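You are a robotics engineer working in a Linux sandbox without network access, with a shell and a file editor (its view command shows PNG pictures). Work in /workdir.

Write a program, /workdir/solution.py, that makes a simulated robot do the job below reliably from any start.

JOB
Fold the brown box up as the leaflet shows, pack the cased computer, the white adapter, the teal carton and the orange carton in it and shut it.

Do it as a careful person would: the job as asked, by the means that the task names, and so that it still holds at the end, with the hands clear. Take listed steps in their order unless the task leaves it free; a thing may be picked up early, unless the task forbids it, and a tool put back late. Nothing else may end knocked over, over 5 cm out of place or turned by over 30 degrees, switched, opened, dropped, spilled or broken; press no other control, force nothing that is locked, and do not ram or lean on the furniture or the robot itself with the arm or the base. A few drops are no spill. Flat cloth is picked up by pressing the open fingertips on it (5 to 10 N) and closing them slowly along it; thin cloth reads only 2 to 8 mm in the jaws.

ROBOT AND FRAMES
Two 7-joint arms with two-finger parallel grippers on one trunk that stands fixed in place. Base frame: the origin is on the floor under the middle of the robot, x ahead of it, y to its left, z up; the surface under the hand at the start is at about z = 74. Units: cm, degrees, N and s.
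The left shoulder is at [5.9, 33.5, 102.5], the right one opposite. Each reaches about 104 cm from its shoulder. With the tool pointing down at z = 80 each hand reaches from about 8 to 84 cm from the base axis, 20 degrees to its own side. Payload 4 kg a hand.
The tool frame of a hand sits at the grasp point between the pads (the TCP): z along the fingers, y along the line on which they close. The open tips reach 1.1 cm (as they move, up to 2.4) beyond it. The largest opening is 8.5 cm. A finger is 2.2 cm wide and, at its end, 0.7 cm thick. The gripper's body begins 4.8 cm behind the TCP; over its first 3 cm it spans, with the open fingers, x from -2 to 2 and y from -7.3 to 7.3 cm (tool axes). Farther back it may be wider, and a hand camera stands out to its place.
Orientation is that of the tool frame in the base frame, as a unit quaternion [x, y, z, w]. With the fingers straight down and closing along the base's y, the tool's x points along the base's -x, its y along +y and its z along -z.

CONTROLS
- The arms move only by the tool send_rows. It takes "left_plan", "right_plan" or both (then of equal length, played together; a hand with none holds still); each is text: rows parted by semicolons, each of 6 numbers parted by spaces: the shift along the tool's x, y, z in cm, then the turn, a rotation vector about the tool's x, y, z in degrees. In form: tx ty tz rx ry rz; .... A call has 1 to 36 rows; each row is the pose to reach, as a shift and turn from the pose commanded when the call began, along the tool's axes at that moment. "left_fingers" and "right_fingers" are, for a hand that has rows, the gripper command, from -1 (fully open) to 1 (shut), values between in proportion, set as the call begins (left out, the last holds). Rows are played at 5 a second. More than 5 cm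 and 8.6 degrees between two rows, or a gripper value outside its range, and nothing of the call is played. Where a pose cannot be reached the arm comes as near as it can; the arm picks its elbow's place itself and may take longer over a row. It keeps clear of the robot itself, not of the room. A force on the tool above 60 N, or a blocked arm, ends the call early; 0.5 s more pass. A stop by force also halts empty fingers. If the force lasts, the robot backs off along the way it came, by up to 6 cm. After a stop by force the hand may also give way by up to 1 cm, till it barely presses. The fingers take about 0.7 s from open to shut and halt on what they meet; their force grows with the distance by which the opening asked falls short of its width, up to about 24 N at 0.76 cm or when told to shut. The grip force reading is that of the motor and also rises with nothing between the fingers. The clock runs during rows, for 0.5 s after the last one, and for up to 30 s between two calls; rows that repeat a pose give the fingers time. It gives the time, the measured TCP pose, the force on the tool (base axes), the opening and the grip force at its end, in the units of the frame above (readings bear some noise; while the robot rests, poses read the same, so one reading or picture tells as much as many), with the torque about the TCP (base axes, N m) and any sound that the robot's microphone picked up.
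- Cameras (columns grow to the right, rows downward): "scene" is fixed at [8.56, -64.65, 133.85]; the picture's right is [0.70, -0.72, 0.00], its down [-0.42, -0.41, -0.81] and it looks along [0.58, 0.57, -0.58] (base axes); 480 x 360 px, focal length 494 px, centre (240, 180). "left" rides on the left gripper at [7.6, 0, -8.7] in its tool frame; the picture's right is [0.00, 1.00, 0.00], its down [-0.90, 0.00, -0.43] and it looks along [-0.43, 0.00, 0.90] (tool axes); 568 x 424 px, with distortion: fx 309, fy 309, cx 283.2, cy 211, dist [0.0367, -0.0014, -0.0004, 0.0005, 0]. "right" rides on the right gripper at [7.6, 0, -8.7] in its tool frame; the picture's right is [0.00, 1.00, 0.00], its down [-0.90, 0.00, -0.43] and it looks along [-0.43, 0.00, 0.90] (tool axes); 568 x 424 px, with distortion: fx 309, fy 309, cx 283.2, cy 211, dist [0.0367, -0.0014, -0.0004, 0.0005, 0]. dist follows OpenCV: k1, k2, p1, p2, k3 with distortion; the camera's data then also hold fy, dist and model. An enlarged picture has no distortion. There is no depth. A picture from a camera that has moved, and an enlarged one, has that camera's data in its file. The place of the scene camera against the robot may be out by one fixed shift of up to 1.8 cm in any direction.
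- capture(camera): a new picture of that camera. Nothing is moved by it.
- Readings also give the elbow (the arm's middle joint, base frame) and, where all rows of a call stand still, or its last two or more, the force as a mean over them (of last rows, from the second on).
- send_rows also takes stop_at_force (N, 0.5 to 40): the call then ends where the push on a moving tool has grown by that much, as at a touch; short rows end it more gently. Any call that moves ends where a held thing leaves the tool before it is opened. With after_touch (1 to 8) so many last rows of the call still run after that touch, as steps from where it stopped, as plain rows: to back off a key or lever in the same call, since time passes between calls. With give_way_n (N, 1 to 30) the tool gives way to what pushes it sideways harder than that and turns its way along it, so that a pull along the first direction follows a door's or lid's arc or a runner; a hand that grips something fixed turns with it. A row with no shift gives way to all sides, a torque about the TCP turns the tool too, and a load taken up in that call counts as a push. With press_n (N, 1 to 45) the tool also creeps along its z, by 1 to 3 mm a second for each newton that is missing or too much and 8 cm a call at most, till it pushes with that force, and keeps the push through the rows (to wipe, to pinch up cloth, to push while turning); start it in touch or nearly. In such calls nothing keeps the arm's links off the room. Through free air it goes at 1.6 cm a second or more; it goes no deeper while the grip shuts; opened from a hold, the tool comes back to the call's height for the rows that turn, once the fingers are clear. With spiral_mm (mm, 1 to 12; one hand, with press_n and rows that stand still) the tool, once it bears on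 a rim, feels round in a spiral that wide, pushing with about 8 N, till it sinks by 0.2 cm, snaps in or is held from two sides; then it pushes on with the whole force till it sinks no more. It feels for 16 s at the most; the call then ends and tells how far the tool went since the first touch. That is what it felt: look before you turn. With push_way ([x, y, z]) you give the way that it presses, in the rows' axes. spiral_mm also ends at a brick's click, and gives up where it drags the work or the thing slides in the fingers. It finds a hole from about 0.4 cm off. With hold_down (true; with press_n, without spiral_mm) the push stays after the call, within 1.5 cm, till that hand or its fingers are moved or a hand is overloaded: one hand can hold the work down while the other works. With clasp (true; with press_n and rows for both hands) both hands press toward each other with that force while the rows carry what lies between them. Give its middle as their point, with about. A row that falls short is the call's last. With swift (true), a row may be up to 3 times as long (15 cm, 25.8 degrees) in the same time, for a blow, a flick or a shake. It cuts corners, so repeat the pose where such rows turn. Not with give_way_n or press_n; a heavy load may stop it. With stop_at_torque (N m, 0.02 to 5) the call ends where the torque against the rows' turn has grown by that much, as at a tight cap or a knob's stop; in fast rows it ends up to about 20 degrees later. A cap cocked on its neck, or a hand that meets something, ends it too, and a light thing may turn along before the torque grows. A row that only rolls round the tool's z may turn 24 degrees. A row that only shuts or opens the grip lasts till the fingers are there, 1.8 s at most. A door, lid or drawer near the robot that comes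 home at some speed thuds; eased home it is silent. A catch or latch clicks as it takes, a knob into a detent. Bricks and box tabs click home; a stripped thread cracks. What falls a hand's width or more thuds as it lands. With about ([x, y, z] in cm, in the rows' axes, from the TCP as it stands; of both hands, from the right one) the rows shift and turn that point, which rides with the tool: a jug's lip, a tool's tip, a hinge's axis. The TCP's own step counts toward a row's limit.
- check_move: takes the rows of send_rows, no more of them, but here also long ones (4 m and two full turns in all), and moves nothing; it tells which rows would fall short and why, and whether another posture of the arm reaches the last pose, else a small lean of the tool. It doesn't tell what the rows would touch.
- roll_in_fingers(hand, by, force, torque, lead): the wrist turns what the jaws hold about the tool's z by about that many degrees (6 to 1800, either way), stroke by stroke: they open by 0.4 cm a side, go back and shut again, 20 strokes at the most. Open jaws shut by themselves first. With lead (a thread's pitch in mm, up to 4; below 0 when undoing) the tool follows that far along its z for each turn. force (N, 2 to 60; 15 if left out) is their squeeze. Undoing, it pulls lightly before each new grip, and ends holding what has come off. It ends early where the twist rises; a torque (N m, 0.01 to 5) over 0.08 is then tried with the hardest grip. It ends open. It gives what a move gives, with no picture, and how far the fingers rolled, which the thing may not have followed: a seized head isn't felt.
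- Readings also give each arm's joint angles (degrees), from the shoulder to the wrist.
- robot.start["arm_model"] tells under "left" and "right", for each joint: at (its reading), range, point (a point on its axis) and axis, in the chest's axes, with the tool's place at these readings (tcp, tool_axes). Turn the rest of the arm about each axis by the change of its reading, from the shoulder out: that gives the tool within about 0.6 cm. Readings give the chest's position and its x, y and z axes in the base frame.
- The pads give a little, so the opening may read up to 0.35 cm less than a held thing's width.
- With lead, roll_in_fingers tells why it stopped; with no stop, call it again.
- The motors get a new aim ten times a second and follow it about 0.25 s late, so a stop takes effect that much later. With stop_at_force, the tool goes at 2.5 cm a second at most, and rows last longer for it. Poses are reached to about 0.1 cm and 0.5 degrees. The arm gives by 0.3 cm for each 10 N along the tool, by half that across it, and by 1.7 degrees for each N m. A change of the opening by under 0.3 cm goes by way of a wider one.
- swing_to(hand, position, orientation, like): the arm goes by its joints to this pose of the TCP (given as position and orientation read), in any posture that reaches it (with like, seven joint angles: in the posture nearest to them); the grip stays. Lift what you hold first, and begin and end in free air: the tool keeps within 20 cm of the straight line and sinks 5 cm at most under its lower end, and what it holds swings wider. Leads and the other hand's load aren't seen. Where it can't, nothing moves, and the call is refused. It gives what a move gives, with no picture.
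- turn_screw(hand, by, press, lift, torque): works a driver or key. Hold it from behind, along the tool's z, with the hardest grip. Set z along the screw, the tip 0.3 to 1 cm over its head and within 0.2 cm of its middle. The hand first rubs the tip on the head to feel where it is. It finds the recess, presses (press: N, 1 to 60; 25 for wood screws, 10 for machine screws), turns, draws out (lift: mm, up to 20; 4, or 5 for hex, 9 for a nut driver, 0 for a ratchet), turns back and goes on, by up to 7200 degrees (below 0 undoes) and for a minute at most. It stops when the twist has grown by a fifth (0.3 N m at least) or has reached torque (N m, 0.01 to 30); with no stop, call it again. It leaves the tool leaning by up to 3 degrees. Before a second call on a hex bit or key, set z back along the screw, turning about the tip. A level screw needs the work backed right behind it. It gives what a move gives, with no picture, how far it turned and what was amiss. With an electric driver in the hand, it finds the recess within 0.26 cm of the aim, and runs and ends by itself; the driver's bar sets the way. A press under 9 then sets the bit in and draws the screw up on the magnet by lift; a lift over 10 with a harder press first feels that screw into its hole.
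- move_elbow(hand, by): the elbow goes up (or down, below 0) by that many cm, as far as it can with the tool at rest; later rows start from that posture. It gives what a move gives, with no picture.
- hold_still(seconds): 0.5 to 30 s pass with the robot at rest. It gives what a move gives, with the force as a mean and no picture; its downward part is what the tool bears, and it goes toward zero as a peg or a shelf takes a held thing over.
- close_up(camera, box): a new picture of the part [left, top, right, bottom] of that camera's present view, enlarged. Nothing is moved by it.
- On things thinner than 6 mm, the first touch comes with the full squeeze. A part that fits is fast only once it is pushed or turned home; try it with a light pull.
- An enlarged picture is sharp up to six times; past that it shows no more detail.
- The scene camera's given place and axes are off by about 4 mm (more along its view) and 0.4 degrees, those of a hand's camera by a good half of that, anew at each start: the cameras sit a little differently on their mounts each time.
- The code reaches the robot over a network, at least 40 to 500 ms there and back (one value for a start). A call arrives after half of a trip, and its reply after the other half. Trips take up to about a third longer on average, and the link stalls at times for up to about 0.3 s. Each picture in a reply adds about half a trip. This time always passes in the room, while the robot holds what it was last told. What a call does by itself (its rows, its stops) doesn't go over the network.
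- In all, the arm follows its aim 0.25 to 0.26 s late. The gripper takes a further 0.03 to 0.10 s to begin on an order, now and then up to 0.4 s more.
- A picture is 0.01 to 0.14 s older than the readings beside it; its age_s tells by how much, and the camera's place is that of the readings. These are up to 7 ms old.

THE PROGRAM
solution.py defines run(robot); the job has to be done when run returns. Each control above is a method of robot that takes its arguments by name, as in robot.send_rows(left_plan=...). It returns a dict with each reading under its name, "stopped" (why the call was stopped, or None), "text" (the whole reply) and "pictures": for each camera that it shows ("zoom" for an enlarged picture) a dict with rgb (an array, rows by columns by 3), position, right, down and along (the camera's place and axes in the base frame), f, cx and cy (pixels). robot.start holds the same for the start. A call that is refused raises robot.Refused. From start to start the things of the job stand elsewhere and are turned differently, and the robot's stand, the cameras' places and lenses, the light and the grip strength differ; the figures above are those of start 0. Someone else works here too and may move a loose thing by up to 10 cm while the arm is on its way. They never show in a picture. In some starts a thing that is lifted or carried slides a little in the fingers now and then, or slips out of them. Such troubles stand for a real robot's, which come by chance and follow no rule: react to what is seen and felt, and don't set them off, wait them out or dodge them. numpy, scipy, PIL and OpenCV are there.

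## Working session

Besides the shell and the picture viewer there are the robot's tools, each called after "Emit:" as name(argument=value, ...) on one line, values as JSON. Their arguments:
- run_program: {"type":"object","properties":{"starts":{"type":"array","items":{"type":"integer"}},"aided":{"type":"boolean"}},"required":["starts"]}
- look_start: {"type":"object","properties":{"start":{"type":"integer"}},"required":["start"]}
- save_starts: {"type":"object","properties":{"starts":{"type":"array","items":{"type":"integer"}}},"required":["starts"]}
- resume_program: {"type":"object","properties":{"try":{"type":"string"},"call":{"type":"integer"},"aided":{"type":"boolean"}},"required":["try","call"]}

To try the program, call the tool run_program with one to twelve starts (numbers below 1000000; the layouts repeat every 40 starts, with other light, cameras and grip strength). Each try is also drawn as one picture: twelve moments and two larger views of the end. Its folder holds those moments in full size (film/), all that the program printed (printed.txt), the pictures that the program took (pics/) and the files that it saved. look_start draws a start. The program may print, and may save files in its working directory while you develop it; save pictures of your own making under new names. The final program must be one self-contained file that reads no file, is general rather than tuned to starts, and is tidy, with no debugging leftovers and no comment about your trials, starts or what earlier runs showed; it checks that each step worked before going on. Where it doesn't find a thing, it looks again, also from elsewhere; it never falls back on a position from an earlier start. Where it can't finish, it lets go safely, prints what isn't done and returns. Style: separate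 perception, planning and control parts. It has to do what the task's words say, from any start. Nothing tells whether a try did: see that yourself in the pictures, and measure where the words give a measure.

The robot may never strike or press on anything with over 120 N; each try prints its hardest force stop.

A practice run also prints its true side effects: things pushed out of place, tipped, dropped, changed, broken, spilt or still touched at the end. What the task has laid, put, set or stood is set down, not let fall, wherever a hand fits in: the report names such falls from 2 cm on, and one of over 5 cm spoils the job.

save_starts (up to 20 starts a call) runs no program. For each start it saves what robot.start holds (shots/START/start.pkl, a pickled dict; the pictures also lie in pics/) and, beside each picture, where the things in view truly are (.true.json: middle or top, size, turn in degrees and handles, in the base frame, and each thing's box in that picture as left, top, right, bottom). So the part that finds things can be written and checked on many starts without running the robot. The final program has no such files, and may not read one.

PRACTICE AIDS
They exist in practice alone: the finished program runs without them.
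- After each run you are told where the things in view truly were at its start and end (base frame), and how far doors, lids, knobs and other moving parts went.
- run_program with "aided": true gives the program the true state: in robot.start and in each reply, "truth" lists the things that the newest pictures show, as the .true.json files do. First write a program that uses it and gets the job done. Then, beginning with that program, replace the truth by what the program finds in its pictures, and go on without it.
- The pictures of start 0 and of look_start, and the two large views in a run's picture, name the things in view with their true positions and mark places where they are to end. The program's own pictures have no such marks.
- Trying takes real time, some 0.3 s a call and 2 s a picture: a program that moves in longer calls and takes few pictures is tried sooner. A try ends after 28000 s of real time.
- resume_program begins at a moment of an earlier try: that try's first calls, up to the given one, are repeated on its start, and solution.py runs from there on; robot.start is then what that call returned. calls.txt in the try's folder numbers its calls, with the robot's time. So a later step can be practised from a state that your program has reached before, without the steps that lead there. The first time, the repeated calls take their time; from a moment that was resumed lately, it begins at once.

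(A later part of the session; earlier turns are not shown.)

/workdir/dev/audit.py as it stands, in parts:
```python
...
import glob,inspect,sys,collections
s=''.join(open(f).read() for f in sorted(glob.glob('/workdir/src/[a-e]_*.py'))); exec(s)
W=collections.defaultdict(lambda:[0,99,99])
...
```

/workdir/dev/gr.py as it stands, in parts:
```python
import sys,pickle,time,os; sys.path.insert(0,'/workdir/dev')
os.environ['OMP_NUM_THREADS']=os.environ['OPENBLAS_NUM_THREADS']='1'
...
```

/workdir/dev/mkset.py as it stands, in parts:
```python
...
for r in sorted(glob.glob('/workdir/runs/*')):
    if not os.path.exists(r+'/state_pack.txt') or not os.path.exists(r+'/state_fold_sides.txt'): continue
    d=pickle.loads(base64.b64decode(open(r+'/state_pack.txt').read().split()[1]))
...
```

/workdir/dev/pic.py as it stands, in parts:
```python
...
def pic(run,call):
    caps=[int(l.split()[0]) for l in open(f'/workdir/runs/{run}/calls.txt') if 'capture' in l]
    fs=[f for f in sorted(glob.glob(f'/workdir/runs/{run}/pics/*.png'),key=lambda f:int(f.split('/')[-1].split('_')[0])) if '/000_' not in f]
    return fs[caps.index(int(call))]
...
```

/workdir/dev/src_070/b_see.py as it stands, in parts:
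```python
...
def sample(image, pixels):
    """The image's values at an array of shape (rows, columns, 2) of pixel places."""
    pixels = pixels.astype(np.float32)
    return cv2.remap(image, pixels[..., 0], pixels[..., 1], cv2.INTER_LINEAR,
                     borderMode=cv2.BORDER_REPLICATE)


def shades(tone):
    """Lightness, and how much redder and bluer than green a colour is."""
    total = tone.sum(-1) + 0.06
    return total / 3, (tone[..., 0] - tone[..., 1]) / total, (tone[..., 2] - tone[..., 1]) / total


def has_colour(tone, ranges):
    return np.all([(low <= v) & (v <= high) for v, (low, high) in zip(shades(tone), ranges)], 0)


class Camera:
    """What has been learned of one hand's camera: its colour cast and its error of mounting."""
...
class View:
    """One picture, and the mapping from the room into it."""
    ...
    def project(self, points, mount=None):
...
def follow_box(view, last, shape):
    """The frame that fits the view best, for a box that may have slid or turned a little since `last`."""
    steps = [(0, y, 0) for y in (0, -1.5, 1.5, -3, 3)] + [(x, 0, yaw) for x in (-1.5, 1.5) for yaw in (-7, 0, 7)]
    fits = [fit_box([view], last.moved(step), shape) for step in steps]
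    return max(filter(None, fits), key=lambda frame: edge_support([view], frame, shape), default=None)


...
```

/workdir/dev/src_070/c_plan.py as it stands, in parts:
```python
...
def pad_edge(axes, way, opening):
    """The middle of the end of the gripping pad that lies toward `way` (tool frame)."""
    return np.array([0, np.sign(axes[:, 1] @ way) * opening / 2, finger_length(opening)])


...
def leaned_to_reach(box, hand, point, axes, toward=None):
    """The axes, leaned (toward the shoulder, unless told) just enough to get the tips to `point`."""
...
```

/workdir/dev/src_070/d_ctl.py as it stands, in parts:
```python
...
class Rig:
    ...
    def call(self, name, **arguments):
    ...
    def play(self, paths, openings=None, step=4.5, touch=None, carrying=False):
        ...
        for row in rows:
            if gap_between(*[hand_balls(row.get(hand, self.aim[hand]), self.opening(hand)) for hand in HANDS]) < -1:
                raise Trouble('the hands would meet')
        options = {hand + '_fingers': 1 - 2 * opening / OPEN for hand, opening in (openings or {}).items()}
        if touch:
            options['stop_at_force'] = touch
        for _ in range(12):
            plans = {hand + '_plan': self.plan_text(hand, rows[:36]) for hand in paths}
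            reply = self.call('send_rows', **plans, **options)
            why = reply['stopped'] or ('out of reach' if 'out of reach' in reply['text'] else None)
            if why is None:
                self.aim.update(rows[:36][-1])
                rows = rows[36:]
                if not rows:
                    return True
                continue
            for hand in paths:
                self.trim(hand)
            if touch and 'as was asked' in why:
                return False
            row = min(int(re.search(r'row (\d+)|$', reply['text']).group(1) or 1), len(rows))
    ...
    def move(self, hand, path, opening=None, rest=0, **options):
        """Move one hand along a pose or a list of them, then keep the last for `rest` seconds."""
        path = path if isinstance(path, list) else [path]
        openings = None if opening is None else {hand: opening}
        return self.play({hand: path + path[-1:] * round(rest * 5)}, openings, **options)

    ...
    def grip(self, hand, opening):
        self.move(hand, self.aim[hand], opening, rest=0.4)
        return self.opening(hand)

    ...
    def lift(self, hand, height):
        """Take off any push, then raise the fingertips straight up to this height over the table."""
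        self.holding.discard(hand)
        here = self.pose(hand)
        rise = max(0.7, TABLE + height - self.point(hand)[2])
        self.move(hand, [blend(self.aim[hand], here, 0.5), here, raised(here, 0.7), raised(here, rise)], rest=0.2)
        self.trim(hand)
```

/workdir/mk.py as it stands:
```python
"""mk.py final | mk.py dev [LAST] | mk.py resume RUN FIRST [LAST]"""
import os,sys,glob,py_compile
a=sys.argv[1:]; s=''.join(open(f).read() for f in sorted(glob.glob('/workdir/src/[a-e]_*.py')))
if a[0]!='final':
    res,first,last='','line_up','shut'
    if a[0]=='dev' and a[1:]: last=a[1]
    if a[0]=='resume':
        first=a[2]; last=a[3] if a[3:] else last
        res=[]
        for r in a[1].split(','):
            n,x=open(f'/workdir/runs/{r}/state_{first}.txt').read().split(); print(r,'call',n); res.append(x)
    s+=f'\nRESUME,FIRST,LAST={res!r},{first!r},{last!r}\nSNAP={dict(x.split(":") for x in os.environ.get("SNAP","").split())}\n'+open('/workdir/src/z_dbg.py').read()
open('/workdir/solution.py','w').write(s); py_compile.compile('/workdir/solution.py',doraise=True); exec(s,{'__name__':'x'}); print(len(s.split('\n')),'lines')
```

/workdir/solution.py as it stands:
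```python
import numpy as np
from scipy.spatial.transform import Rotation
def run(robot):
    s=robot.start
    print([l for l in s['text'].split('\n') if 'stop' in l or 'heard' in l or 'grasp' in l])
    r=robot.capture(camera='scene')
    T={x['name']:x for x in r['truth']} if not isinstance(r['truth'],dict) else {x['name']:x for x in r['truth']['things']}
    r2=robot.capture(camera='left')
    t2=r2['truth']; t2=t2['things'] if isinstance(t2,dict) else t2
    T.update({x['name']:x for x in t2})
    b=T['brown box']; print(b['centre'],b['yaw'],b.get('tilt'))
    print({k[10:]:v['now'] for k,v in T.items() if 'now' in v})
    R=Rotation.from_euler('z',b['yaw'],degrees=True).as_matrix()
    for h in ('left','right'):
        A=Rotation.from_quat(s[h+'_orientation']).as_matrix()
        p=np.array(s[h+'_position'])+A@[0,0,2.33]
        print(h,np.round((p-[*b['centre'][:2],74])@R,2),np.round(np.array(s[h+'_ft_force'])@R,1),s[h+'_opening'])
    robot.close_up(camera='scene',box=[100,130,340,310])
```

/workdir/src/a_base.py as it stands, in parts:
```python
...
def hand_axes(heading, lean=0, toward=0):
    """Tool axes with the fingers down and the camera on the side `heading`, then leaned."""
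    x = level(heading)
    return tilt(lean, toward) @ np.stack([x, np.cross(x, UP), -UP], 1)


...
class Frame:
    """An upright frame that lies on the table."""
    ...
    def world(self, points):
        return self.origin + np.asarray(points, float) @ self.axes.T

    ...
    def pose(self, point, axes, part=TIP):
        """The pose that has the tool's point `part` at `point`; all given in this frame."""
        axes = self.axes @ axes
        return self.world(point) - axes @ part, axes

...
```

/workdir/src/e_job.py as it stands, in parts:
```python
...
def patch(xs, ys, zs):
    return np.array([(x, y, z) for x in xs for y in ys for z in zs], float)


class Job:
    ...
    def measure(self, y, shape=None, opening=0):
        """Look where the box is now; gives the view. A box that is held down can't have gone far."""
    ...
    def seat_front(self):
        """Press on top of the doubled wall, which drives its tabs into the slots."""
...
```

Emit:
resume_program(try="runs/070_start106", call=145, aided=true)

```text
start 106: the program ran to its end; ended at 329 s after 3 calls; force stops 0; side effects: kit box front is still touched; kit box inner is still touched; kit box right side is still touched; picture: runs/073_start106/film.png
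truly, at the start (base frame, cm): brown box middle [62.5, -21.0, 74.1], turned -180.0 degrees; cased computer middle [57.5, 14.0, 75.3], turned 41.0 degrees; brown box inside top [62.5, -21.1, 74.3], turned -180.0 degrees; white adapter middle [52.6, 3.7, 75.2], turned -139.0 degrees; teal carton middle [75.1, 16.8, 75.2], turned -74.0 degrees; orange carton middle [44.2, 12.7, 75.1], turned -18.0 degrees; brown box right side middle [50.8, -21.0, 74.1], turned to 0.0 degrees (shut 90.0, open 0.0); brown box right back ear middle [50.8, -30.4, 74.1], turned to 0.0 degrees (shut 90.0, open 0.0); brown box right front ear middle [50.8, -11.4, 74.1], turned to 0.0 degrees (shut 90.0, open 0.0); brown box back wall middle [62.5, -30.5, 74.1], turned to -0.0 degrees (shut 90.0, open 0.0); brown box right lid wing middle [51.8, -39.7, 74.1], turned to 0.0 degrees (shut 90.0, open 0.0); brown box inner wall middle [62.4, -6.8, 74.1], turned to 0.0 degrees (shut 90.0, open 0.0); brown box front wall middle [62.5, -11.5, 74.1], turned to -0.0 degrees (shut 90.0, open 0.0); brown box wall top middle [62.4, -9.1, 74.1], turned to -0.0 degrees (shut 90.0, open 0.0); brown box lid middle [62.6, -39.4, 74.1], turned to 0.0 degrees (shut 90.0, open 0.0); brown box left side middle [74.2, -20.9, 74.1], turned to 0.0 degrees (shut 90.0, open 0.0)
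truly, at the end (base frame, cm): brown box middle [54.9, -20.9, 74.2], turned 178.0 degrees; cased computer middle [57.5, 14.0, 75.3], turned 41.0 degrees; brown box inside top [54.9, -21.1, 74.3], turned 178.0 degrees; white adapter middle [52.6, 3.7, 75.2], turned -139.0 degrees; orange carton middle [44.2, 12.7, 75.1], turned -18.0 degrees; brown box right side middle [45.3, -20.5, 76.3], turned to 90.0 degrees (shut 90.0, open 0.0); brown box front wall middle [55.2, -13.4, 76.2], turned to 87.3 degrees (shut 90.0, open 0.0); brown box wall top middle [55.2, -13.5, 78.5], turned to 39.0 degrees (shut 90.0, open 0.0); brown box inner wall middle [55.1, -15.6, 79.6], turned to 31.5 degrees (shut 90.0, open 0.0); brown box right front ear middle [48.1, -13.6, 76.2], turned to 89.4 degrees (shut 90.0, open 0.0); brown box right back ear middle [47.3, -27.9, 76.3], turned to 83.9 degrees (shut 90.0, open 0.0); brown box left front ear middle [62.7, -14.2, 76.6], turned to 91.2 degrees (shut 90.0, open 0.0); brown box left side middle [65.0, -21.3, 76.2], turned to 79.0 degrees (shut 90.0, open 0.0); brown box back wall middle [54.6, -30.4, 74.2], turned to -0.5 degrees (shut 90.0, open 0.0); brown box left back ear middle [62.4, -28.5, 76.7], turned to 83.9 degrees (shut 90.0, open 0.0); brown box right lid wing middle [43.5, -39.2, 74.2], turned to 0.1 degrees (shut 90.0, open 0.0)
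truly, parts that move: brown box right side turns from 90 (shut) to 0 (open) degrees: 0 at the start, 0 to 90 on the way, 90 at the end; brown box right back ear turns from 90 (shut) to 0 (open) degrees: 0 at the start, 0 to 84 on the way, 83.9 at the end; brown box right front ear turns from 90 (shut) to 0 (open) degrees: 0 at the start, 0 to 89.8 on the way, 89.4 at the end; brown box back wall turns from 90 (shut) to 0 (open) degrees: -0 at the start, -0.5 to -0 on the way, -0.5 at the end; brown box right lid wing turns from 90 (shut) to 0 (open) degrees: 0 at the start, 0 to 0.1 on the way, 0.1 at the end; brown box inner wall turns from 90 (shut) to 0 (open) degrees: 0 at the start, 0 to 44.7 on the way, 31.5 at the end; brown box front wall turns from 90 (shut) to 0 (open) degrees: -0 at the start, -0 to 90.4 on the way, 87.3 at the end; brown box wall top turns from 90 (shut) to 0 (open) degrees: -0 at the start, -0 to 97.3 on the way, 39 at the end
['left_grasp_force: 27.1', 'right_grasp_force: 30.0']
[54.9, -20.9, 74.2] 178.0 0
{'right side': 90.0, 'front wall': 86.0, 'wall top': 41.0, 'inner wall': 31.5, 'right front ear': 89.3, 'right back ear': 83.9, 'left front ear': 89.7, 'left side': 79.0, 'back wall': -0.5, 'left back ear': 83.9}
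left [ 0.92 -6.05  0.73] [ 0.5 -3.9  2.1] 4.25
right [ 9.61 -0.34  1.28] [0.5 2.4 0. ] 0.28
```

```bash
cd /workdir; grep -h -c "click" runs/06[678]_*/trace.txt | sort | uniq -c; for r in runs/06[678]_*; do echo -n "$(basename $r): "; grep -h "heard" $r/trace.txt | awk '{printf "%s[", $3; for(i=1;i<=NF;i++) if($i ~ /heard/){for(j=i+1;j<=NF && $j ~ /^[a-z,]+$/;j++) printf "%s ", $j}; printf "] "}'; echo; done; echo; for r in runs/06[678]_*; do echo -n "$(basename $r): "; grep -h " pinch_front " $r/trace.txt | grep -o " o[0-9.]*\| |LEFT\|left the" | tr -d '\n'; echo; done; grep -n "def card_share" -A16 src/b_see.py; grep -n "class View" -A50 src/b_see.py
```

```text
      1 0
     22 1
066_start103: lock_front.seat_front[click, click ] 
066_start111: lock_front.seat_front[click, click ] 
066_start116: 
066_start81: lock_front.seat_front[click, click ] 
066_start84: lock_front.seat_front[click, click ] 
066_start85: lock_front.seat_front[click, click ] 
066_start86: lock_front.seat_front[click, click ] 
066_start87: lock_front.seat_front[click, click ] 
066_start88: lock_front.seat_front[click, click ] 
066_start95: lock_front.seat_front[click, click ] 
067_start116: lock_front.seat_front[click, click ] 
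067_start87: lock_front.seat_front[click, click ] 
067_start89: lock_front.seat_front[click, click ] 
068_start100: lock_front.seat_front[click, click ] 
068_start101: lock_front.seat_front[click, click ] 
068_start104: lock_front.seat_front[click, click ] 
068_start105: lock_front.seat_front[click, click ] 
068_start90: lock_front.seat_front[click, click ] 
068_start91: lock_front.seat_front[click, click ] 
068_start92: lock_front.seat_front[click, click ] 
068_start94: lock_front.seat_front[click, click ] 
068_start96: lock_front.seat_front[click, click ] 
068_start97: lock_front.seat_front[click, click ] 

066_start103: 
066_start111: 
066_start116: 
066_start81: 
066_start84: 
066_start85: 
066_start86: 
066_start87: 
066_start88: 
066_start95: 
067_start116: 
067_start87: 
067_start89: 
068_start100: 
068_start101: 
068_start104: 
068_start105: 
068_start90: 
068_start91: 
068_start92: 
068_start94: 
068_start96: 
068_start97: 
234:def card_share(view, frame, points):
235-    """The share of these points (box frame) at which the view shows card."""
236-    pixels = view.project(frame.world(points))[None]
237-    return (has_colour(sample(view.tone, pixels), BROWN) & view.shows(pixels)).mean()
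238-
239-
240-def item_edges(view, item, frame):
241-    """Points on the edges of a thing that face the camera, and their cross ways in the picture."""
242-    corners = cuboid(item.size)
243-    eye = frame.local(view.position)
244-    shares = np.linspace(0.15, 0.85, 12)[:, None]
245-    points, ways = [], []
246-    for i in range(4):
247-        along = corners[(i + 1) % 4] - corners[i]
248-        faces_camera = (eye - corners[i]) @ np.cross(along, UP) > 0.15 * eye[2] * np.linalg.norm(along)
249-        for start in [corners[i + 4]] + [corners[i]] * int(faces_camera):
250-            points.append(start + shares * along)
51:class View:
52-    """One picture, and the mapping from the room into it."""
53-
54-    def __init__(self, picture, camera):
55-        self.camera = camera
56-        self.tone = camera.balance(cv2.GaussianBlur(picture['rgb'].astype(np.float32), (0, 0), 0.7))
57-        self.position = np.array(picture['position'], float)
58-        self.axes = np.array([picture[key] for key in ('right', 'down', 'along')], float).T
59-        self.focal = np.array([picture['f'], picture.get('fy') or picture['f']])
60-        self.centre = np.array([picture['cx'], picture['cy']])
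61-        self.lens = np.zeros(5) if picture.get('dist') is None else picture['dist']
62-
63-    def project(self, points, mount=None):
64-        mount = self.camera.mount if mount is None else mount
65-        seen = (points - self.position) @ self.axes - mount[:3]
66-        seen = seen @ Rotation.from_rotvec(np.radians(mount[3:])).as_matrix()
67-        x, y = (np.clip(seen[..., i] / np.maximum(seen[..., 2], 0.1), -3, 3) for i in (0, 1))
68-        k1, k2, p1, p2, k3 = self.lens
69-        r2 = np.minimum(x * x + y * y, 2)
70-        scale = 1 + r2 * (k1 + r2 * (k2 + r2 * k3))
71-        bent = (x * scale + 2 * p1 * x * y + p2 * (r2 + 2 * x * x),
72-                y * scale + 2 * p2 * x * y + p1 * (r2 + 2 * y * y))
73-        return np.stack(bent, -1) * self.focal + self.centre
74-
75-    def shows(self, pixels, margin=2):
76-        size = np.array(self.tone.shape[1::-1]) - 1
77-        return np.all((pixels >= margin) & (pixels <= size - margin), -1)
78-
79-    def clear_of_fingers(self, pixels):
80-        mask = np.ones(self.tone.shape[:2], np.float32)
81-        for side in (1, -1):
82-            cv2.fillPoly(mask, [np.int32(OWN_FINGER * (side, 1) * self.focal + self.centre)], 0)
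83-        return self.shows(pixels) & (sample(mask, pixels) > 0.5)
84-
85-
86-class Plan:
87-    """A level grid over a part of the table; its rows run along x and its columns along y."""
88-
89-    def __init__(self, x_range, y_range, height, cell):
90-        self.cell = cell
91-        x, y = np.meshgrid(np.arange(*x_range, cell), np.arange(*y_range, cell), indexing='ij')
92-        self.points = np.stack([x, y, np.full_like(x, TABLE + height)], -1)
93-
94-    def picture(self, view):
95-        """The colours that the view shows on the grid, and where in the picture they lie."""
96-        pixels = view.project(self.points)
97-        return sample(view.tone, pixels) * view.shows(pixels)[..., None], pixels
98-
99-    def stencil(self, polygons, yaw, radius):
100-        """The polygons, turned by `yaw`, as a mask around the middle of a square of cells."""
101-        half = int(radius / self.cell)
```

```bash
cd /workdir; for r in runs/06[678]_*; do echo -n "$(basename $r|cut -c5-): "; grep -h "pinch_front L" $r/trace.txt | sed 's/stopped in row \([0-9]*\).*left the[^|]* tool[^A-Z]*/S\1 /' | grep -o " o[0-9.]*\| |S[0-9]" | tr -d '\n'; echo; done; cat dev/tr.sh
python3 - <<'EOF'
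import glob
s=''.join(open(f).read() for f in sorted(glob.glob('/workdir/src/[a-e]_*.py')))
s=s.replace("""            reply = self.call('send_rows', **plans, **options)
""","""            reply = self.call('send_rows', **plans, **options)
            options = {k: v for k, v in options.items() if not k.endswith('_fingers')}
            T = {x['name'][10:]: x.get('now') for x in reply.get('truth', [])} if not isinstance(reply.get('truth'), dict) else {x['name'][10:]: x.get('now') for x in reply['truth']['things']}
            print('o', reply['left_opening'], 'g', reply['left_grasp_force'], 'F', reply['left_ft_force'], [T.get(k) for k in ('front wall','wall top','inner wall')], reply['stopped'] and reply['stopped'][:40], 'click' in reply['text'])
""")
s+='''
def run(robot):
    job=Job(robot); rig=job.rig
    box=job.box=Frame(55.1,-20.8,178.3); rig.holding.add('right')
    def at(y, z, lean, opening):
        axes = leaned_to_reach(box, 'left', (0, -7, 2), hand_axes(180, lean, -90), 0)
        return box.pose((1, y, z + dip(axes)), axes, pad_edge(axes, -Y, max(opening, 1)))
    rig.move('left', at(-7.55, 0.7, 0, 3.2), rest=0.2)
    for opening, z, lean in ((2.4, 0.6, 0),(1.7, 0.6, 3), (1, 0.6, 8), (0, 0.6, 13)):
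        rig.move('left', at(-7.55, z, lean, opening), opening, rest=0.2)
    rig.move('left', rig.aim['left'], rest=1)
    rig.move('left', at(-7.55, 0.6, 0, 0), rest=2)
    for opening in (0.9, 1.25, 1.6, 3, 5.5):
        rig.grip('left', opening)
    rig.lift('left', 9)
    rig.holding.discard('right'); rig.grip('right', 3); rig.lift('right', 8)
    print(job.seat_front())
'''
open('/workdir/solution.py','w').write(s)
EOF
```

```text
start103:  o4.48 o4.48 o4.06 o3.65 o3.56 |S3 o3.51 |S2 o3.51 |S2 o3.51 o2.57 o1.90 o1.29 o1.29 o1.29 o0.95
start111:  o4.56 o4.51 o4.13 o3.74 o3.35 |S3 o3.35 o3.21 o2.02 o1.50 o1.50 o1.50 o0.91
start116: 
start81:  o4.51 o4.51 o4.13 o3.63 o3.34 o2.36 |S2 o2.36 o2.11 o1.52 o1.40 o1.40 o0.93
start84:  o4.45 o4.45 o4.12 o3.74 o3.33 |S3 o3.33 o2.47 o2.18 o1.62 o1.41 o1.41 o0.92
start85:  o4.54 o4.48 o4.09 o3.62 o3.28 |S3 o3.23 o2.36 o2.19 o1.74 o1.44 o1.44 o0.90
start86:  o4.62 o4.55 o4.19 |S3 o4.19 o3.72 |S3 o3.77 o3.30 |S3 o3.32 o2.74 o2.38 o2.21 o1.71 o1.71 o1.60 o4.62 o4.57 o4.07 o3.77 |S3 o3.71 o3.57 o2.62 o1.68 o1.37 o1.44 o1.44 o0.92
start87:  o4.48 o4.48 o4.12 o3.72 o2.96 o2.32 o1.97 o1.36 o1.36 o1.36 o0.93
start88:  o4.60 o4.56 o4.07 o3.65 o3.38 |S3 o3.32 o2.57 |S2 o2.43 o2.24 o1.66 o1.48 o1.48 o0.92
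start95:  o4.54 o4.53 o4.48 o3.71 o3.36 o2.60 o2.42 o1.80 o1.66 o1.66 o0.93
start116:  o4.55 o4.51 o4.17 o3.96 |S3 o3.74 |S2 o3.60 o3.26 |S3 o3.23 o2.37 o2.15 o1.61 o1.48 o1.48 o0.93
start87:  o4.46 o4.46 o4.10 o3.64 o3.53 |S3 o3.39 |S2 o3.23 |S2 o3.23 o2.40 o1.92 o1.39 o1.35 o1.35 o0.91
start89:  o4.50 o4.50 o4.12 o3.72 o3.11 o2.35 o2.11 o1.55 o1.45 o1.45 o0.93
start100:  o4.57 o4.57 o4.10 o3.72 o3.31 |S3 o3.23 o2.42 o1.71 |S2 o1.71 o1.32 o1.32 o1.32 o0.93
start101:  o4.58 o4.50 o3.99 o3.77 |S3 o3.77 o3.54 |S3 o3.54 |S2 o3.31 |S2 o3.36 o2.58 o2.15 o1.58 o1.49 o1.49 o0.93
start104:  o4.53 o4.46 o4.06 o3.98 |S2 o3.67 o3.25 o2.38 |S2 o2.38 o1.82 o1.38 o1.38 o1.38 o0.92
start105:  o4.59 o4.56 o4.09 o3.72 o3.68 |S3 o3.62 |S2 o3.52 o2.81 o2.41 o2.27 o2.23 o2.19 o2.13 o4.56 o4.56 o4.09 o3.65 o3.26 o2.57 o2.16 o1.76 o1.51 o1.51 o1.32
start90:  o4.60 o4.55 o4.10 o3.63 o3.26 |S3 o3.26 o2.51 o2.09 o1.54 o1.48 o1.48 o0.92
start91:  o4.53 o4.47 o3.98 o3.78 |S3 o3.43 o3.56 |S3 o3.51 o2.42 o2.05 o1.33 o1.41 o1.41 o0.89
start92:  o4.53 o4.53 o4.03 o3.69 |S3 o3.69 o3.25 |S3 o3.21 o2.53 o2.09 o1.48 o1.42 o1.42 o0.92
start94:  o4.53 o4.48 o4.11 o3.63 o3.29 o2.39 |S2 o2.47 o1.99 o1.30 o1.33 o1.33 o0.92
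start96:  o4.54 o4.52 o4.01 |S3 o4.11 o3.87 |S3 o3.63 |S2 o3.63 o3.39 o2.53 o2.01 o1.36 o1.36 o1.36 o0.93
start97:  o4.54 o4.54 o4.18 o3.88 o4.18 |S3 o4.21 o4.21 o4.21 o4.21 o4.16 o4.16 o4.16 o4.57 o4.53 o4.24 |S3 o4.09 |S2 o4.11 o3.65 |S3 o3.65 o3.31 |S3 o3.31 o2.43 o2.24 o1.56 o1.46 o1.46 o0.90
#!/bin/bash
# tr.sh RUN FROM TO [width]   (NI=1 hides the items)
awk -v a="===== $2" -v b="===== $3" 'index($0,a){p=1} index($0,b){p=0} p' /workdir/runs/$1/trace.txt | grep -v 'look *$' | sed 's/|stopped in row \([0-9]*\).*left the tool; the commanded pose is now the measured one\.\?/|LEFT\1/; s/|stopped in row [0-9]* ([a-z]* hand): the force on the tool changed by as much as was asked; the commanded pose is now the measured one\.\?/|TOUCH/; s/lock_front\.//; s/into_tray\.//; s/shut\.tuck_lid\.\?//; s/^\([0-9]*\) t[0-9]* /\1 /; s/\. /.0 /g; s/,74.1\]/]/' | ( if [ -n "$NI" ]; then sed -E 's/ (comp|adap|teal|oran)\[[^ ]*//g'; else cat; fi ) | cut -c1-${4:-150}
```

Emit:
resume_program(try="runs/070_start106", call=144, aided=true)

```text
start 106: the program ran to its end; ended at 357 s after 19 calls; force stops 0; side effects: none; picture: runs/074_start106/film.png
truly, at the start (base frame, cm): brown box middle [62.5, -21.0, 74.1], turned -180.0 degrees; cased computer middle [57.5, 14.0, 75.3], turned 41.0 degrees; brown box inside top [62.5, -21.1, 74.3], turned -180.0 degrees; white adapter middle [52.6, 3.7, 75.2], turned -139.0 degrees; teal carton middle [75.1, 16.8, 75.2], turned -74.0 degrees; orange carton middle [44.2, 12.7, 75.1], turned -18.0 degrees; brown box right side middle [50.8, -21.0, 74.1], turned to 0.0 degrees (shut 90.0, open 0.0); brown box right back ear middle [50.8, -30.4, 74.1], turned to 0.0 degrees (shut 90.0, open 0.0); brown box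 right front ear middle [50.8, -11.4, 74.1], turned to 0.0 degrees (shut 90.0, open 0.0); brown box back wall middle [62.5, -30.5, 74.1], turned to -0.0 degrees (shut 90.0, open 0.0); brown box right lid wing middle [51.8, -39.7, 74.1], turned to 0.0 degrees (shut 90.0, open 0.0); brown box inner wall middle [62.4, -6.8, 74.1], turned to 0.0 degrees (shut 90.0, open 0.0); brown box front wall middle [62.5, -11.5, 74.1], turned to -0.0 degrees (shut 90.0, open 0.0); brown box wall top middle [62.4, -9.1, 74.1], turned to -0.0 degrees (shut 90.0, open 0.0); brown box lid middle [62.6, -39.4, 74.1], turned to 0.0 degrees (shut 90.0, open 0.0); brown box left side middle [74.2, -20.9, 74.1], turned to 0.0 degrees (shut 90.0, open 0.0)
truly, at the end (base frame, cm): brown box middle [55.1, -20.8, 74.2], turned 178.0 degrees; cased computer middle [57.5, 14.0, 75.3], turned 41.0 degrees; brown box inside top [55.1, -21.0, 74.3], turned 178.0 degrees; white adapter middle [52.6, 3.7, 75.2], turned -139.0 degrees; teal carton middle [75.1, 16.8, 75.2], turned -74.0 degrees; orange carton middle [44.2, 12.7, 75.1], turned -18.0 degrees; brown box wall top middle [55.3, -13.7, 78.3], turned to 81.9 degrees (shut 90.0, open 0.0); brown box right side middle [45.4, -20.5, 76.2], turned to 88.5 degrees (shut 90.0, open 0.0); brown box inner wall middle [55.3, -14.1, 76.3], turned to 97.0 degrees (shut 90.0, open 0.0); brown box front wall middle [55.4, -13.4, 76.2], turned to 89.3 degrees (shut 90.0, open 0.0); brown box right back ear middle [47.5, -27.9, 76.3], turned to 83.9 degrees (shut 90.0, open 0.0); brown box right front ear middle [48.2, -13.5, 76.3], turned to 89.5 degrees (shut 90.0, open 0.0); brown box left side middle [64.8, -21.2, 76.2], turned to 88.5 degrees (shut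 90.0, open 0.0); brown box back wall middle [54.8, -30.3, 74.2], turned to -0.1 degrees (shut 90.0, open 0.0); brown box left back ear middle [62.2, -28.4, 76.3], turned to 83.8 degrees (shut 90.0, open 0.0); brown box right lid wing middle [43.7, -39.1, 74.2], turned to 0.2 degrees (shut 90.0, open 0.0)
truly, parts that move: brown box right side turns from 90 (shut) to 0 (open) degrees: 0 at the start, 0 to 90 on the way, 88.5 at the end; brown box right back ear turns from 90 (shut) to 0 (open) degrees: 0 at the start, 0 to 84 on the way, 83.9 at the end; brown box right front ear turns from 90 (shut) to 0 (open) degrees: 0 at the start, 0 to 89.9 on the way, 89.5 at the end; brown box back wall turns from 90 (shut) to 0 (open) degrees: -0 at the start, -0.8 to -0 on the way, -0.1 at the end; brown box right lid wing turns from 90 (shut) to 0 (open) degrees: 0 at the start, 0 to 0.2 on the way, 0.2 at the end; brown box inner wall turns from 90 (shut) to 0 (open) degrees: 0 at the start, 0 to 110.2 on the way, 97 at the end; brown box front wall turns from 90 (shut) to 0 (open) degrees: -0 at the start, -0 to 90.5 on the way, 89.3 at the end; brown box wall top turns from 90 (shut) to 0 (open) degrees: -0 at the start, -0 to 97.7 on the way, 81.9 at the end
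o 3.33 g 2.4 F [0.2, 0.8, 4.9] [90.4, 97.3, 44.7] None False
o 2.54 g 5.2 F [0.1, 1.0, 4.1] [90.2, 97.7, 56.7] None False
o 2.05 g 15.4 F [-0.9, 0.7, 5.1] [88.3, 88.3, 73.3] None False
o 1.5 g 20.6 F [-0.4, 0.5, 3.5] [88.7, 74.4, 96.0] None False
o 1.37 g 33.8 F [1.2, -1.5, 3.9] [89.1, 71.1, 102.2] None False
o 1.37 g 33.0 F [1.3, -1.4, 4.5] [89.1, 71.1, 102.3] None False
o 0.95 g 29.9 F [-1.5, 4.5, 6.8] [90.5, 69.9, 110.2] None False
o 0.97 g 3.3 F [-0.7, 1.1, -1.6] [90.1, 75.5, 104.8] None False
o 1.23 g 0.0 F [0.2, -0.5, 0.0] [89.5, 76.4, 102.3] None False
o 1.66 g 0.0 F [-0.1, -0.2, 0.0] [89.5, 76.8, 101.9] None False
o 3.06 g 0.1 F [-0.4, -0.2, 0.0] [89.4, 77.1, 101.6] None False
o 5.52 g 0.0 F [-0.3, 0.0, -0.7] [89.4, 77.4, 101.4] None False
o 5.52 g 0.1 F [-0.6, 1.7, 0.8] [89.4, 77.6, 101.2] None False
o 5.52 g 0.1 F [-0.4, 0.3, -1.0] [89.4, 77.7, 101.1] None False
o 5.52 g 0.1 F [0.4, 0.3, -0.3] [89.4, 77.7, 101.1] None False
o 0.0 g 28.3 F [0.5, -0.2, -0.5] [89.4, 77.7, 101.1] None False
o 0.0 g 24.8 F [0.6, -0.8, 4.3] [89.4, 81.9, 97.0] None True
o 0.0 g 25.0 F [-1.7, 0.5, 8.8] [89.4, 81.9, 97.0] None False
o 0.0 g 28.0 F [0.3, -0.2, 0.0] [89.3, 81.9, 97.0] None False
True
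```

```bash
cd /workdir; for r in 068_start97 068_start105 066_start86; do echo == $r; NI=1 dev/tr.sh $r lock_front fold_back 130 | grep -v "grip L" | awk '/roll_front L/{l=$0} /pinch_front.approach/{if(n==0)print l; n++} n==1' | head -22; done
```

```text
== 068_start97
166 roll_front L [2.0 -12.6 10.7] F[0 0 0] o0.00 rhold-1 RFE87 IW3 WT49 FW52 LFE84
167 pinch_front.approach L [1.4 -13.3 4.2] F[0 0 -1] o4.52 rhold-0 
168 pinch_front L [0.7 -5.9 3.8] F[1 -2 2] o4.54 rhold-1 WT61 IW5 FW91 RFE90 LFE107 LS78
169 pinch_front L [0.6 -5.5 3.3] F[0 -3 3] o4.54 rhold-0 WT79 IW8 LFE112 LS86
170 pinch_front L [0.6 -5.4 3.0 ] F[2 -2 9] o4.18 rhold-0 WT89 IW11 LS92
171 pinch_front L [0.6 -5.3 3.2] F[4 -5 21] o3.88 rhold0 WT86 IW18 RFE93 LFE110
172 pinch_front L [0.7 -6.0 0.7] F[1 -3 5] o4.18 rhold0 |LEFT3 FW82 WT38 IW34 RFE89 LFE87 LS76
173 pinch_front L [0.7 -6.0 0.8] F[-3 -4 5] o4.21 rhold0 FW88 WT34 IW30 LFE92
174 pinch_front L [0.8 -6.2 0.8] F[-2 -2 5] o4.21 rhold0 FW85 WT37 LFE89
175 pinch_front L [0.8 -6.6 0.8] F[0 -2 4] o4.21 rhold-0 FW78 WT41 LFE86
176 pinch_front L [0.8 -7.0 0.7] F[0 -3 4] o4.21 rhold-0 FW68 WT44 IW32
177 pinch_front L [0.7 -7.0 0.8] F[-2 -4 3] o4.16 rhold1 FW63
178 pinch_front L [0.8 -7.0 0.8] F[-1 -3 3] o4.16 rhold0 
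179 pinch_front L [0.9 -7.0 0.7] F[-2 -3 5] o4.16 rhold0 FW75
185 pinch_front.lift L [1.2 -6.8 8.7] F[-1 1 0] o5.51 rhold1 RFE87 FW52 LFE84
186 grip R [9.7 -0.6 1.3] F[0 0 0] o3.00 RS81 RFE83
187 lift R [9.7 -0.6 8.0 ] F[0 0 0] o3.00 
188 front_stands L [-0.0 -24.2 14.5] F[-1 0 -1] o5.51 
189 front_stands.measure.view_box R [4.5 2.9 17.8] F[0 0 0] o0.01 
    follow_box 54.33 -20.07 181.42 moved -0.13 0.25 0.21 n 143/143 ERR -0.07 0.13 0.42
191 front_stands.park R [4.4 10.0 21.9] F[0 0 1] o0.01 
    card_share 0.50
== 068_start105
157 roll_front L [2.1 -12.7 10.4] F[0 0 -1] o0.00 rhold0 RFE87 IW10 WT55 FW52 LFE87
158 pinch_front.approach L [1.1 -13.3 4.1] F[0 0 0] o4.53 rhold-0 
159 pinch_front L [0.8 -5.8 3.9] F[0 -2 2] o4.59 rhold-0 box[55.1,-20.4,74.2]-178t0 WT62 FW87 RFE89 LFE97 LS81
160 pinch_front L [0.8 -5.4 3.2] F[-1 -2 1] o4.56 rhold-0 WT75 IW16 FW91 LFE103 LS86
161 pinch_front L [0.9 -5.6 2.6] F[1 -3 4] o4.09 rhold0 WT90 LFE93 LS89
162 pinch_front L [0.8 -5.7 2.1] F[1 -3 6] o3.72 rhold0 WT97 IW24
163 pinch_front L [0.8 -5.8 1.5] F[1 -1 2] o3.68 rhold0 |LEFT3 IW36
164 pinch_front L [0.9 -6.0 1.1] F[1 0 0] o3.62 rhold1 |LEFT2 box[55.1,-20.1,74.2]-177t0 IW40 FW89 LFE90
165 pinch_front L [0.9 -6.0 0.9] F[0 -1 3] o3.52 rhold2 IW42
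166 pinch_front L [0.9 -6.3 0.6] F[0 -2 -1] o2.81 rhold2 IW55
167 pinch_front L [1.0 -6.6 0.7] F[0 2 0] o2.41 rhold3 IW62
168 pinch_front L [1.0 -6.8 0.7] F[2 3 0] o2.27 rhold3 IW64 WT94
169 pinch_front L [1.0 -6.9 0.8] F[1 4 -1] o2.23 rhold2 
170 pinch_front L [1.0 -6.9 0.8] F[1 3 0] o2.19 rhold2 IW66
171 pinch_front L [1.0 -6.8 1.1] F[2 2 3] o2.13 rhold2 WT91 IW69
177 pinch_front.lift L [0.9 -6.8 9.0 ] F[0 0 0] o5.48 rhold2 RFE87 FW53
178 grip R [9.7 -0.4 1.3] F[0 0 0] o3.00 RS81
179 lift R [9.6 -0.4 8.0 ] F[0 0 0] o3.00 
180 front_stands L [0.2 -23.9 13.8] F[1 0 0] o5.48 
181 front_stands.measure.view_box R [4.4 3.0 17.8] F[0 0 0] o0.02 
    follow_box 55.11 -20.37 183.13 moved 0.05 -0.06 -0.02 n 110/144 ERR 0.11 -0.17 0.13
183 front_stands.park R [4.4 10.0 21.8] F[1 0 0] o0.02 
== 066_start86
141 roll_front L [1.9 -12.4 10.5] F[2 0 1] o0.00 rhold-0 IW10 RFE87 WT54 FW52 LFE85
142 pinch_front.approach L [1.0 -13.6 4.2] F[0 0 -1] o4.50 rhold-0 
143 pinch_front L [0.9 -5.6 3.8] F[1 -4 3] o4.62 rhold-0 WT63 FW87 RFE89 LFE98 LS81
144 pinch_front L [1.0 -5.3 3.1] F[0 -3 2] o4.55 rhold-0 WT77 IW15 FW91 LFE102 LS87
145 pinch_front L [0.9 -5.4 2.7] F[0 -1 2] o4.19 rhold-0 |LEFT3 WT91 LFE92 LS89
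146 pinch_front L [0.9 -5.8 2.4] F[-1 -1 3] o4.19 rhold0 WT94 IW18 FW88
147 pinch_front L [0.9 -5.8 2.0 ] F[-1 0 2] o3.72 rhold-0 |LEFT3 WT98 IW27
148 pinch_front L [0.8 -5.8 2.0 ] F[0 -3 7] o3.77 rhold-0 
149 pinch_front L [0.8 -6.1 1.1] F[1 1 1] o3.30 rhold-0 |LEFT3 box[55.3,-20.9,74.2]-179t0 IW46
150 pinch_front L [0.8 -6.1 0.8] F[0 0 4] o3.32 rhold-0 LFE90
151 pinch_front L [0.8 -6.5 0.5] F[-1 -1 0] o2.74 rhold-1 IW57
152 pinch_front L [0.9 -6.7 0.6] F[-1 3 0] o2.38 rhold1 IW63 WT95
153 pinch_front L [0.9 -6.9 0.7] F[-1 5 2] o2.21 rhold0 box[55.2,-20.6,74.2]-178t0 IW71 WT90
154 pinch_front L [0.9 -7.1 0.7] F[-1 4 2] o1.71 rhold-0 IW91 WT77
155 pinch_front L [0.9 -7.1 0.7] F[-1 2 0] o1.71 rhold0 
156 pinch_front L [0.9 -7.0 0.9] F[0 1 4] o1.60 rhold-0 box[55.2,-20.9,74.2]-179t0 IW94 WT75
162 pinch_front.lift L [0.8 -7.1 9.2] F[1 1 1] o5.52 rhold-1 IW56 WT56 RFE87 FW52 LFE85 LS81
163 grip R [9.7 -0.3 1.3] F[0 0 0] o3.04 RS82 RFE84
164 lift R [9.5 -0.2 8.0 ] F[0 -1 0] o3.04 
165 front_stands L [0.3 -24.0 13.8] F[0 0 0] o5.52 
166 front_stands.measure.view_box R [4.4 3.0 17.8] F[0 0 0] o0.00 
    fit_box 55.16 -21.11 180.87 moved -0.08 -0.01 -0.05 n 108/144 ERR -0.04 -0.11 -0.13
```

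```bash
cd /workdir; python3 mk.py final; cat dev/pic.py; sed -n 1,50p src/b_see.py; python3 - <<'EOF'
import json
print(json.load(open('/workdir/runs/070_start106/pics/199_right.json')))
EOF
```

```text
1656 lines
import sys,glob
def pic(run,call):
    caps=[int(l.split()[0]) for l in open(f'/workdir/runs/{run}/calls.txt') if 'capture' in l]
    fs=[f for f in sorted(glob.glob(f'/workdir/runs/{run}/pics/*.png'),key=lambda f:int(f.split('/')[-1].split('_')[0])) if '/000_' not in f]
    return fs[caps.index(int(call))]
if __name__=='__main__': print(*[pic(sys.argv[1],c) for c in sys.argv[2:]])


# ======================================================================================
# Perception
# ======================================================================================

MAT_TONE = np.array([0.76, 1.0, 0.88], np.float32)      # the green mat under white light
# The hand's own open fingers in its picture: one of them, as (right, down) per unit of depth.
OWN_FINGER = np.array([(0.31, 0.12), (0.46, 0.12), (0.68, 0.32), (1.0, 0.42), (1.0, 0.8),
                       (0.55, 0.8), (0.52, 0.55), (0.38, 0.5), (0.31, 0.3)])

Mat = namedtuple('Mat', 'near far left right')
Edges = namedtuple('Edges', 'view points normals pixels expected')
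Sighting = namedtuple('Sighting', 'frame score')


def sample(image, pixels):
    """The image's values at an array of shape (rows, columns, 2) of pixel places."""
    pixels = pixels.astype(np.float32)
    return cv2.remap(image, pixels[..., 0], pixels[..., 1], cv2.INTER_LINEAR,
                     borderMode=cv2.BORDER_REPLICATE)


def shades(tone):
    """Lightness, and how much redder and bluer than green a colour is."""
    total = tone.sum(-1) + 0.06
    return total / 3, (tone[..., 0] - tone[..., 1]) / total, (tone[..., 2] - tone[..., 1]) / total


def has_colour(tone, ranges):
    return np.all([(low <= v) & (v <= high) for v, (low, high) in zip(shades(tone), ranges)], 0)


class Camera:
    """What has been learned of one hand's camera: its colour cast and its error of mounting."""

    def __init__(self):
        self.gain = None
        self.mount = np.zeros(6)     # a shift and a turn, in the camera's own axes

    def balance(self, rgb):
        if self.gain is None:
            red, green, blue = np.moveaxis(rgb, -1, 0)
            mat = (green > 1.12 * red) & (green < 1.9 * red) & (green > 1.03 * blue) & (green > 50)
            if mat.mean() < 0.02:
                return rgb / 150
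            self.gain = MAT_TONE / np.median(rgb[mat], 0)
        return rgb * self.gain


{'position': [52.74, -23.93, 104.98], 'right': [-0.0291, -0.9996, 0.0017], 'down': [-0.9996, 0.0291, 0.0054], 'along': [-0.0054, -0.0015, -1.0], 'f': 309.0, 'cx': 283.2, 'cy': 211.0, 'fy': 309.0, 'dist': [0.0367, -0.0014, -0.0004, 0.0005, 0], 'model': 'radial', 'age_s': 0.047}
```

```bash
cd /workdir; cat > dev/stand.py <<'EOF'
import sys,glob,json,pickle,base64,re,os
import numpy as np
from PIL import Image
sys.path.insert(0,'/workdir'); sys.path.insert(0,'/workdir/dev')
from solution import *
from pic import pic
def view(f,st):
    p=json.load(open(f[:-3]+'json')); p['rgb']=np.array(Image.open(f).convert('RGB'))
    c=Camera(); c.gain,c.mount=np.float32(st['cam']['right'][0]),np.array(st['cam']['right'][1]); return View(p,c)
def shares(v,b):
    out=[]
    for ys in ((-10.5,-11),(-11,-11.5),(-11.5,-12)):
        px=v.project(b.world(patch(range(-7,8),ys,[0])))[None]; t=sample(v.tone,px)
        out.append(f"G{has_colour(t,GREEN).mean():.2f} B{has_colour(t,BROWN).mean():.2f}")
    l,r,bl=shades(t); out.append(f"l{l.min():.2f}-{l.max():.2f} r{r.min():.3f}..{r.max():.3f} b{bl.min():.3f}..{bl.max():.3f}")
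    return ' | '.join(out)
for run in sorted(glob.glob('/workdir/runs/06[3-8]_*')+glob.glob('/workdir/runs/071*')):
    if not os.path.exists(run+'/state_lock_front.txt') or not os.path.exists(run+'/state_fold_sides.txt'): continue
    st=pickle.loads(base64.b64decode(open(run+'/state_lock_front.txt').read().split()[1])); L=open(run+'/trace.txt').read().split('\n'); fw=None
    for i,l in enumerate(L):
        m=re.findall(r' FW(\d+)',l); fw=m[-1] if m else fw
        if 'front_stands.measure.view_box' in l:
            call=int(l.split()[0])+1
            for k in L[i+1:i+5]:
                if '_box ' in k and 'NONE' not in k and 'view_box' not in k: b=Frame(*map(float,k.split()[1:4])); break
            print(os.path.basename(run),'FW',fw,shares(view(pic(os.path.basename(run),call),st),b))
v=view('/workdir/runs/070_start106/pics/199_right.png',st); print('bad106',shares(v,follow_box(v,b,FRONT_UP)))
EOF
python3 dev/stand.py
```

```text
063_start40 FW 90 G1.00 B0.00 | G1.00 B0.00 | G1.00 B0.00 | l0.95-0.99 r-0.089..-0.084 b-0.045..-0.039
063_start42 FW 52 G0.00 B1.00 | G0.00 B1.00 | G0.47 B0.50 | l0.85-0.92 r-0.078..0.077 b-0.106..-0.037
063_start42 FW 89 G1.00 B0.00 | G1.00 B0.00 | G1.00 B0.00 | l0.88-0.91 r-0.087..-0.072 b-0.046..-0.038
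063_start43 FW 90 G0.93 B0.00 | G0.93 B0.00 | G0.93 B0.00 | l0.93-1.36 r-0.085..-0.022 b-0.044..-0.004
063_start58 FW 52 G0.00 B1.00 | G0.00 B1.00 | G0.43 B0.50 | l0.74-1.15 r-0.072..0.072 b-0.115..-0.010
063_start58 FW 89 G0.87 B0.00 | G0.87 B0.00 | G0.87 B0.00 | l0.91-1.38 r-0.089..-0.002 b-0.047..-0.000
063_start59 FW 89 G1.00 B0.00 | G1.00 B0.00 | G1.00 B0.00 | l0.79-0.82 r-0.088..-0.081 b-0.047..-0.043
063_start74 FW 90 G0.93 B0.00 | G0.93 B0.00 | G0.93 B0.00 | l0.98-1.52 r-0.085..0.007 b-0.043..-0.001
063_start76 FW 88 G0.93 B0.00 | G0.93 B0.00 | G0.93 B0.00 | l0.96-1.51 r-0.085..0.011 b-0.044..0.004
063_start77 FW 90 G1.00 B0.00 | G1.00 B0.00 | G1.00 B0.00 | l0.98-1.06 r-0.086..-0.080 b-0.045..-0.039
066_start103 FW 91 G0.93 B0.00 | G0.93 B0.00 | G0.93 B0.00 | l0.83-0.96 r-0.086..-0.045 b-0.048..-0.029
066_start111 FW 88 G1.00 B0.00 | G1.00 B0.00 | G1.00 B0.00 | l0.87-0.90 r-0.088..-0.084 b-0.047..-0.043
066_start81 FW 90 G0.93 B0.00 | G0.93 B0.00 | G0.93 B0.00 | l0.97-1.47 r-0.087..0.003 b-0.046..-0.001
066_start84 FW 90 G1.00 B0.00 | G1.00 B0.00 | G1.00 B0.00 | l0.85-0.92 r-0.087..-0.082 b-0.048..-0.042
066_start85 FW 90 G0.93 B0.00 | G0.93 B0.00 | G0.93 B0.00 | l0.95-1.38 r-0.090..-0.005 b-0.047..-0.008
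066_start86 FW 52 G0.00 B1.00 | G0.00 B1.00 | G0.03 B0.50 | l0.86-1.27 r-0.056..0.074 b-0.100..-0.012
066_start86 FW 89 G0.93 B0.00 | G0.93 B0.00 | G0.93 B0.00 | l0.88-1.40 r-0.087..0.006 b-0.045..-0.001
066_start87 FW 90 G1.00 B0.00 | G1.00 B0.00 | G1.00 B0.00 | l0.91-0.97 r-0.088..-0.083 b-0.046..-0.040
066_start88 FW 90 G0.93 B0.00 | G0.93 B0.00 | G0.93 B0.00 | l0.88-1.43 r-0.087..0.005 b-0.048..-0.000
066_start95 FW 90 G0.93 B0.00 | G0.93 B0.00 | G0.93 B0.00 | l0.89-1.38 r-0.086..-0.000 b-0.046..-0.003
067_start116 FW 88 G0.93 B0.00 | G0.93 B0.00 | G0.93 B0.00 | l1.00-1.53 r-0.085..0.005 b-0.044..-0.001
067_start87 FW 90 G1.00 B0.00 | G1.00 B0.00 | G1.00 B0.00 | l0.95-1.01 r-0.087..-0.083 b-0.046..-0.041
067_start89 FW 90 G1.00 B0.00 | G1.00 B0.00 | G1.00 B0.00 | l1.02-1.06 r-0.086..-0.080 b-0.044..-0.039
068_start100 FW 90 G1.00 B0.00 | G1.00 B0.00 | G1.00 B0.00 | l0.84-0.94 r-0.087..-0.081 b-0.048..-0.041
068_start101 FW 88 G1.00 B0.00 | G1.00 B0.00 | G1.00 B0.00 | l0.89-0.94 r-0.088..-0.080 b-0.045..-0.040
068_start104 FW 89 G0.93 B0.00 | G0.93 B0.00 | G0.93 B0.00 | l0.92-1.54 r-0.085..0.004 b-0.044..0.001
068_start105 FW 53 G0.00 B1.00 | G0.00 B1.00 | G0.43 B0.50 | l0.87-1.32 r-0.071..0.073 b-0.105..-0.009
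068_start105 FW 88 G0.87 B0.00 | G0.87 B0.00 | G0.87 B0.00 | l0.87-1.37 r-0.087..0.001 b-0.047..-0.004
068_start90 FW 88 G1.00 B0.00 | G1.00 B0.00 | G1.00 B0.00 | l0.85-0.91 r-0.087..-0.083 b-0.046..-0.042
068_start91 FW 90 G1.00 B0.00 | G1.00 B0.00 | G1.00 B0.00 | l0.92-0.97 r-0.086..-0.082 b-0.048..-0.042
068_start92 FW 88 G0.93 B0.00 | G0.93 B0.00 | G0.93 B0.00 | l0.95-1.50 r-0.087..0.009 b-0.045..-0.002
068_start94 FW 90 G1.00 B0.00 | G1.00 B0.00 | G1.00 B0.00 | l0.87-0.97 r-0.089..-0.082 b-0.048..-0.043
068_start96 FW 90 G1.00 B0.00 | G1.00 B0.00 | G1.00 B0.00 | l0.87-0.94 r-0.087..-0.082 b-0.049..-0.041
068_start97 FW 52 G0.00 B0.50 | G0.00 B1.00 | G0.00 B0.50 | l0.76-0.89 r-0.041..0.077 b-0.116..-0.057
068_start97 FW 90 G1.00 B0.00 | G1.00 B0.00 | G1.00 B0.00 | l1.00-1.08 r-0.085..-0.080 b-0.045..-0.038
071_start106 FW 90 G1.00 B0.00 | G1.00 B0.00 | G1.00 B0.00 | l0.90-0.98 r-0.086..-0.081 b-0.049..-0.041
bad106 G0.00 B0.07 | G0.00 B0.17 | G0.50 B0.10 | l0.68-0.86 r-0.069..0.078 b-0.138..-0.046
```

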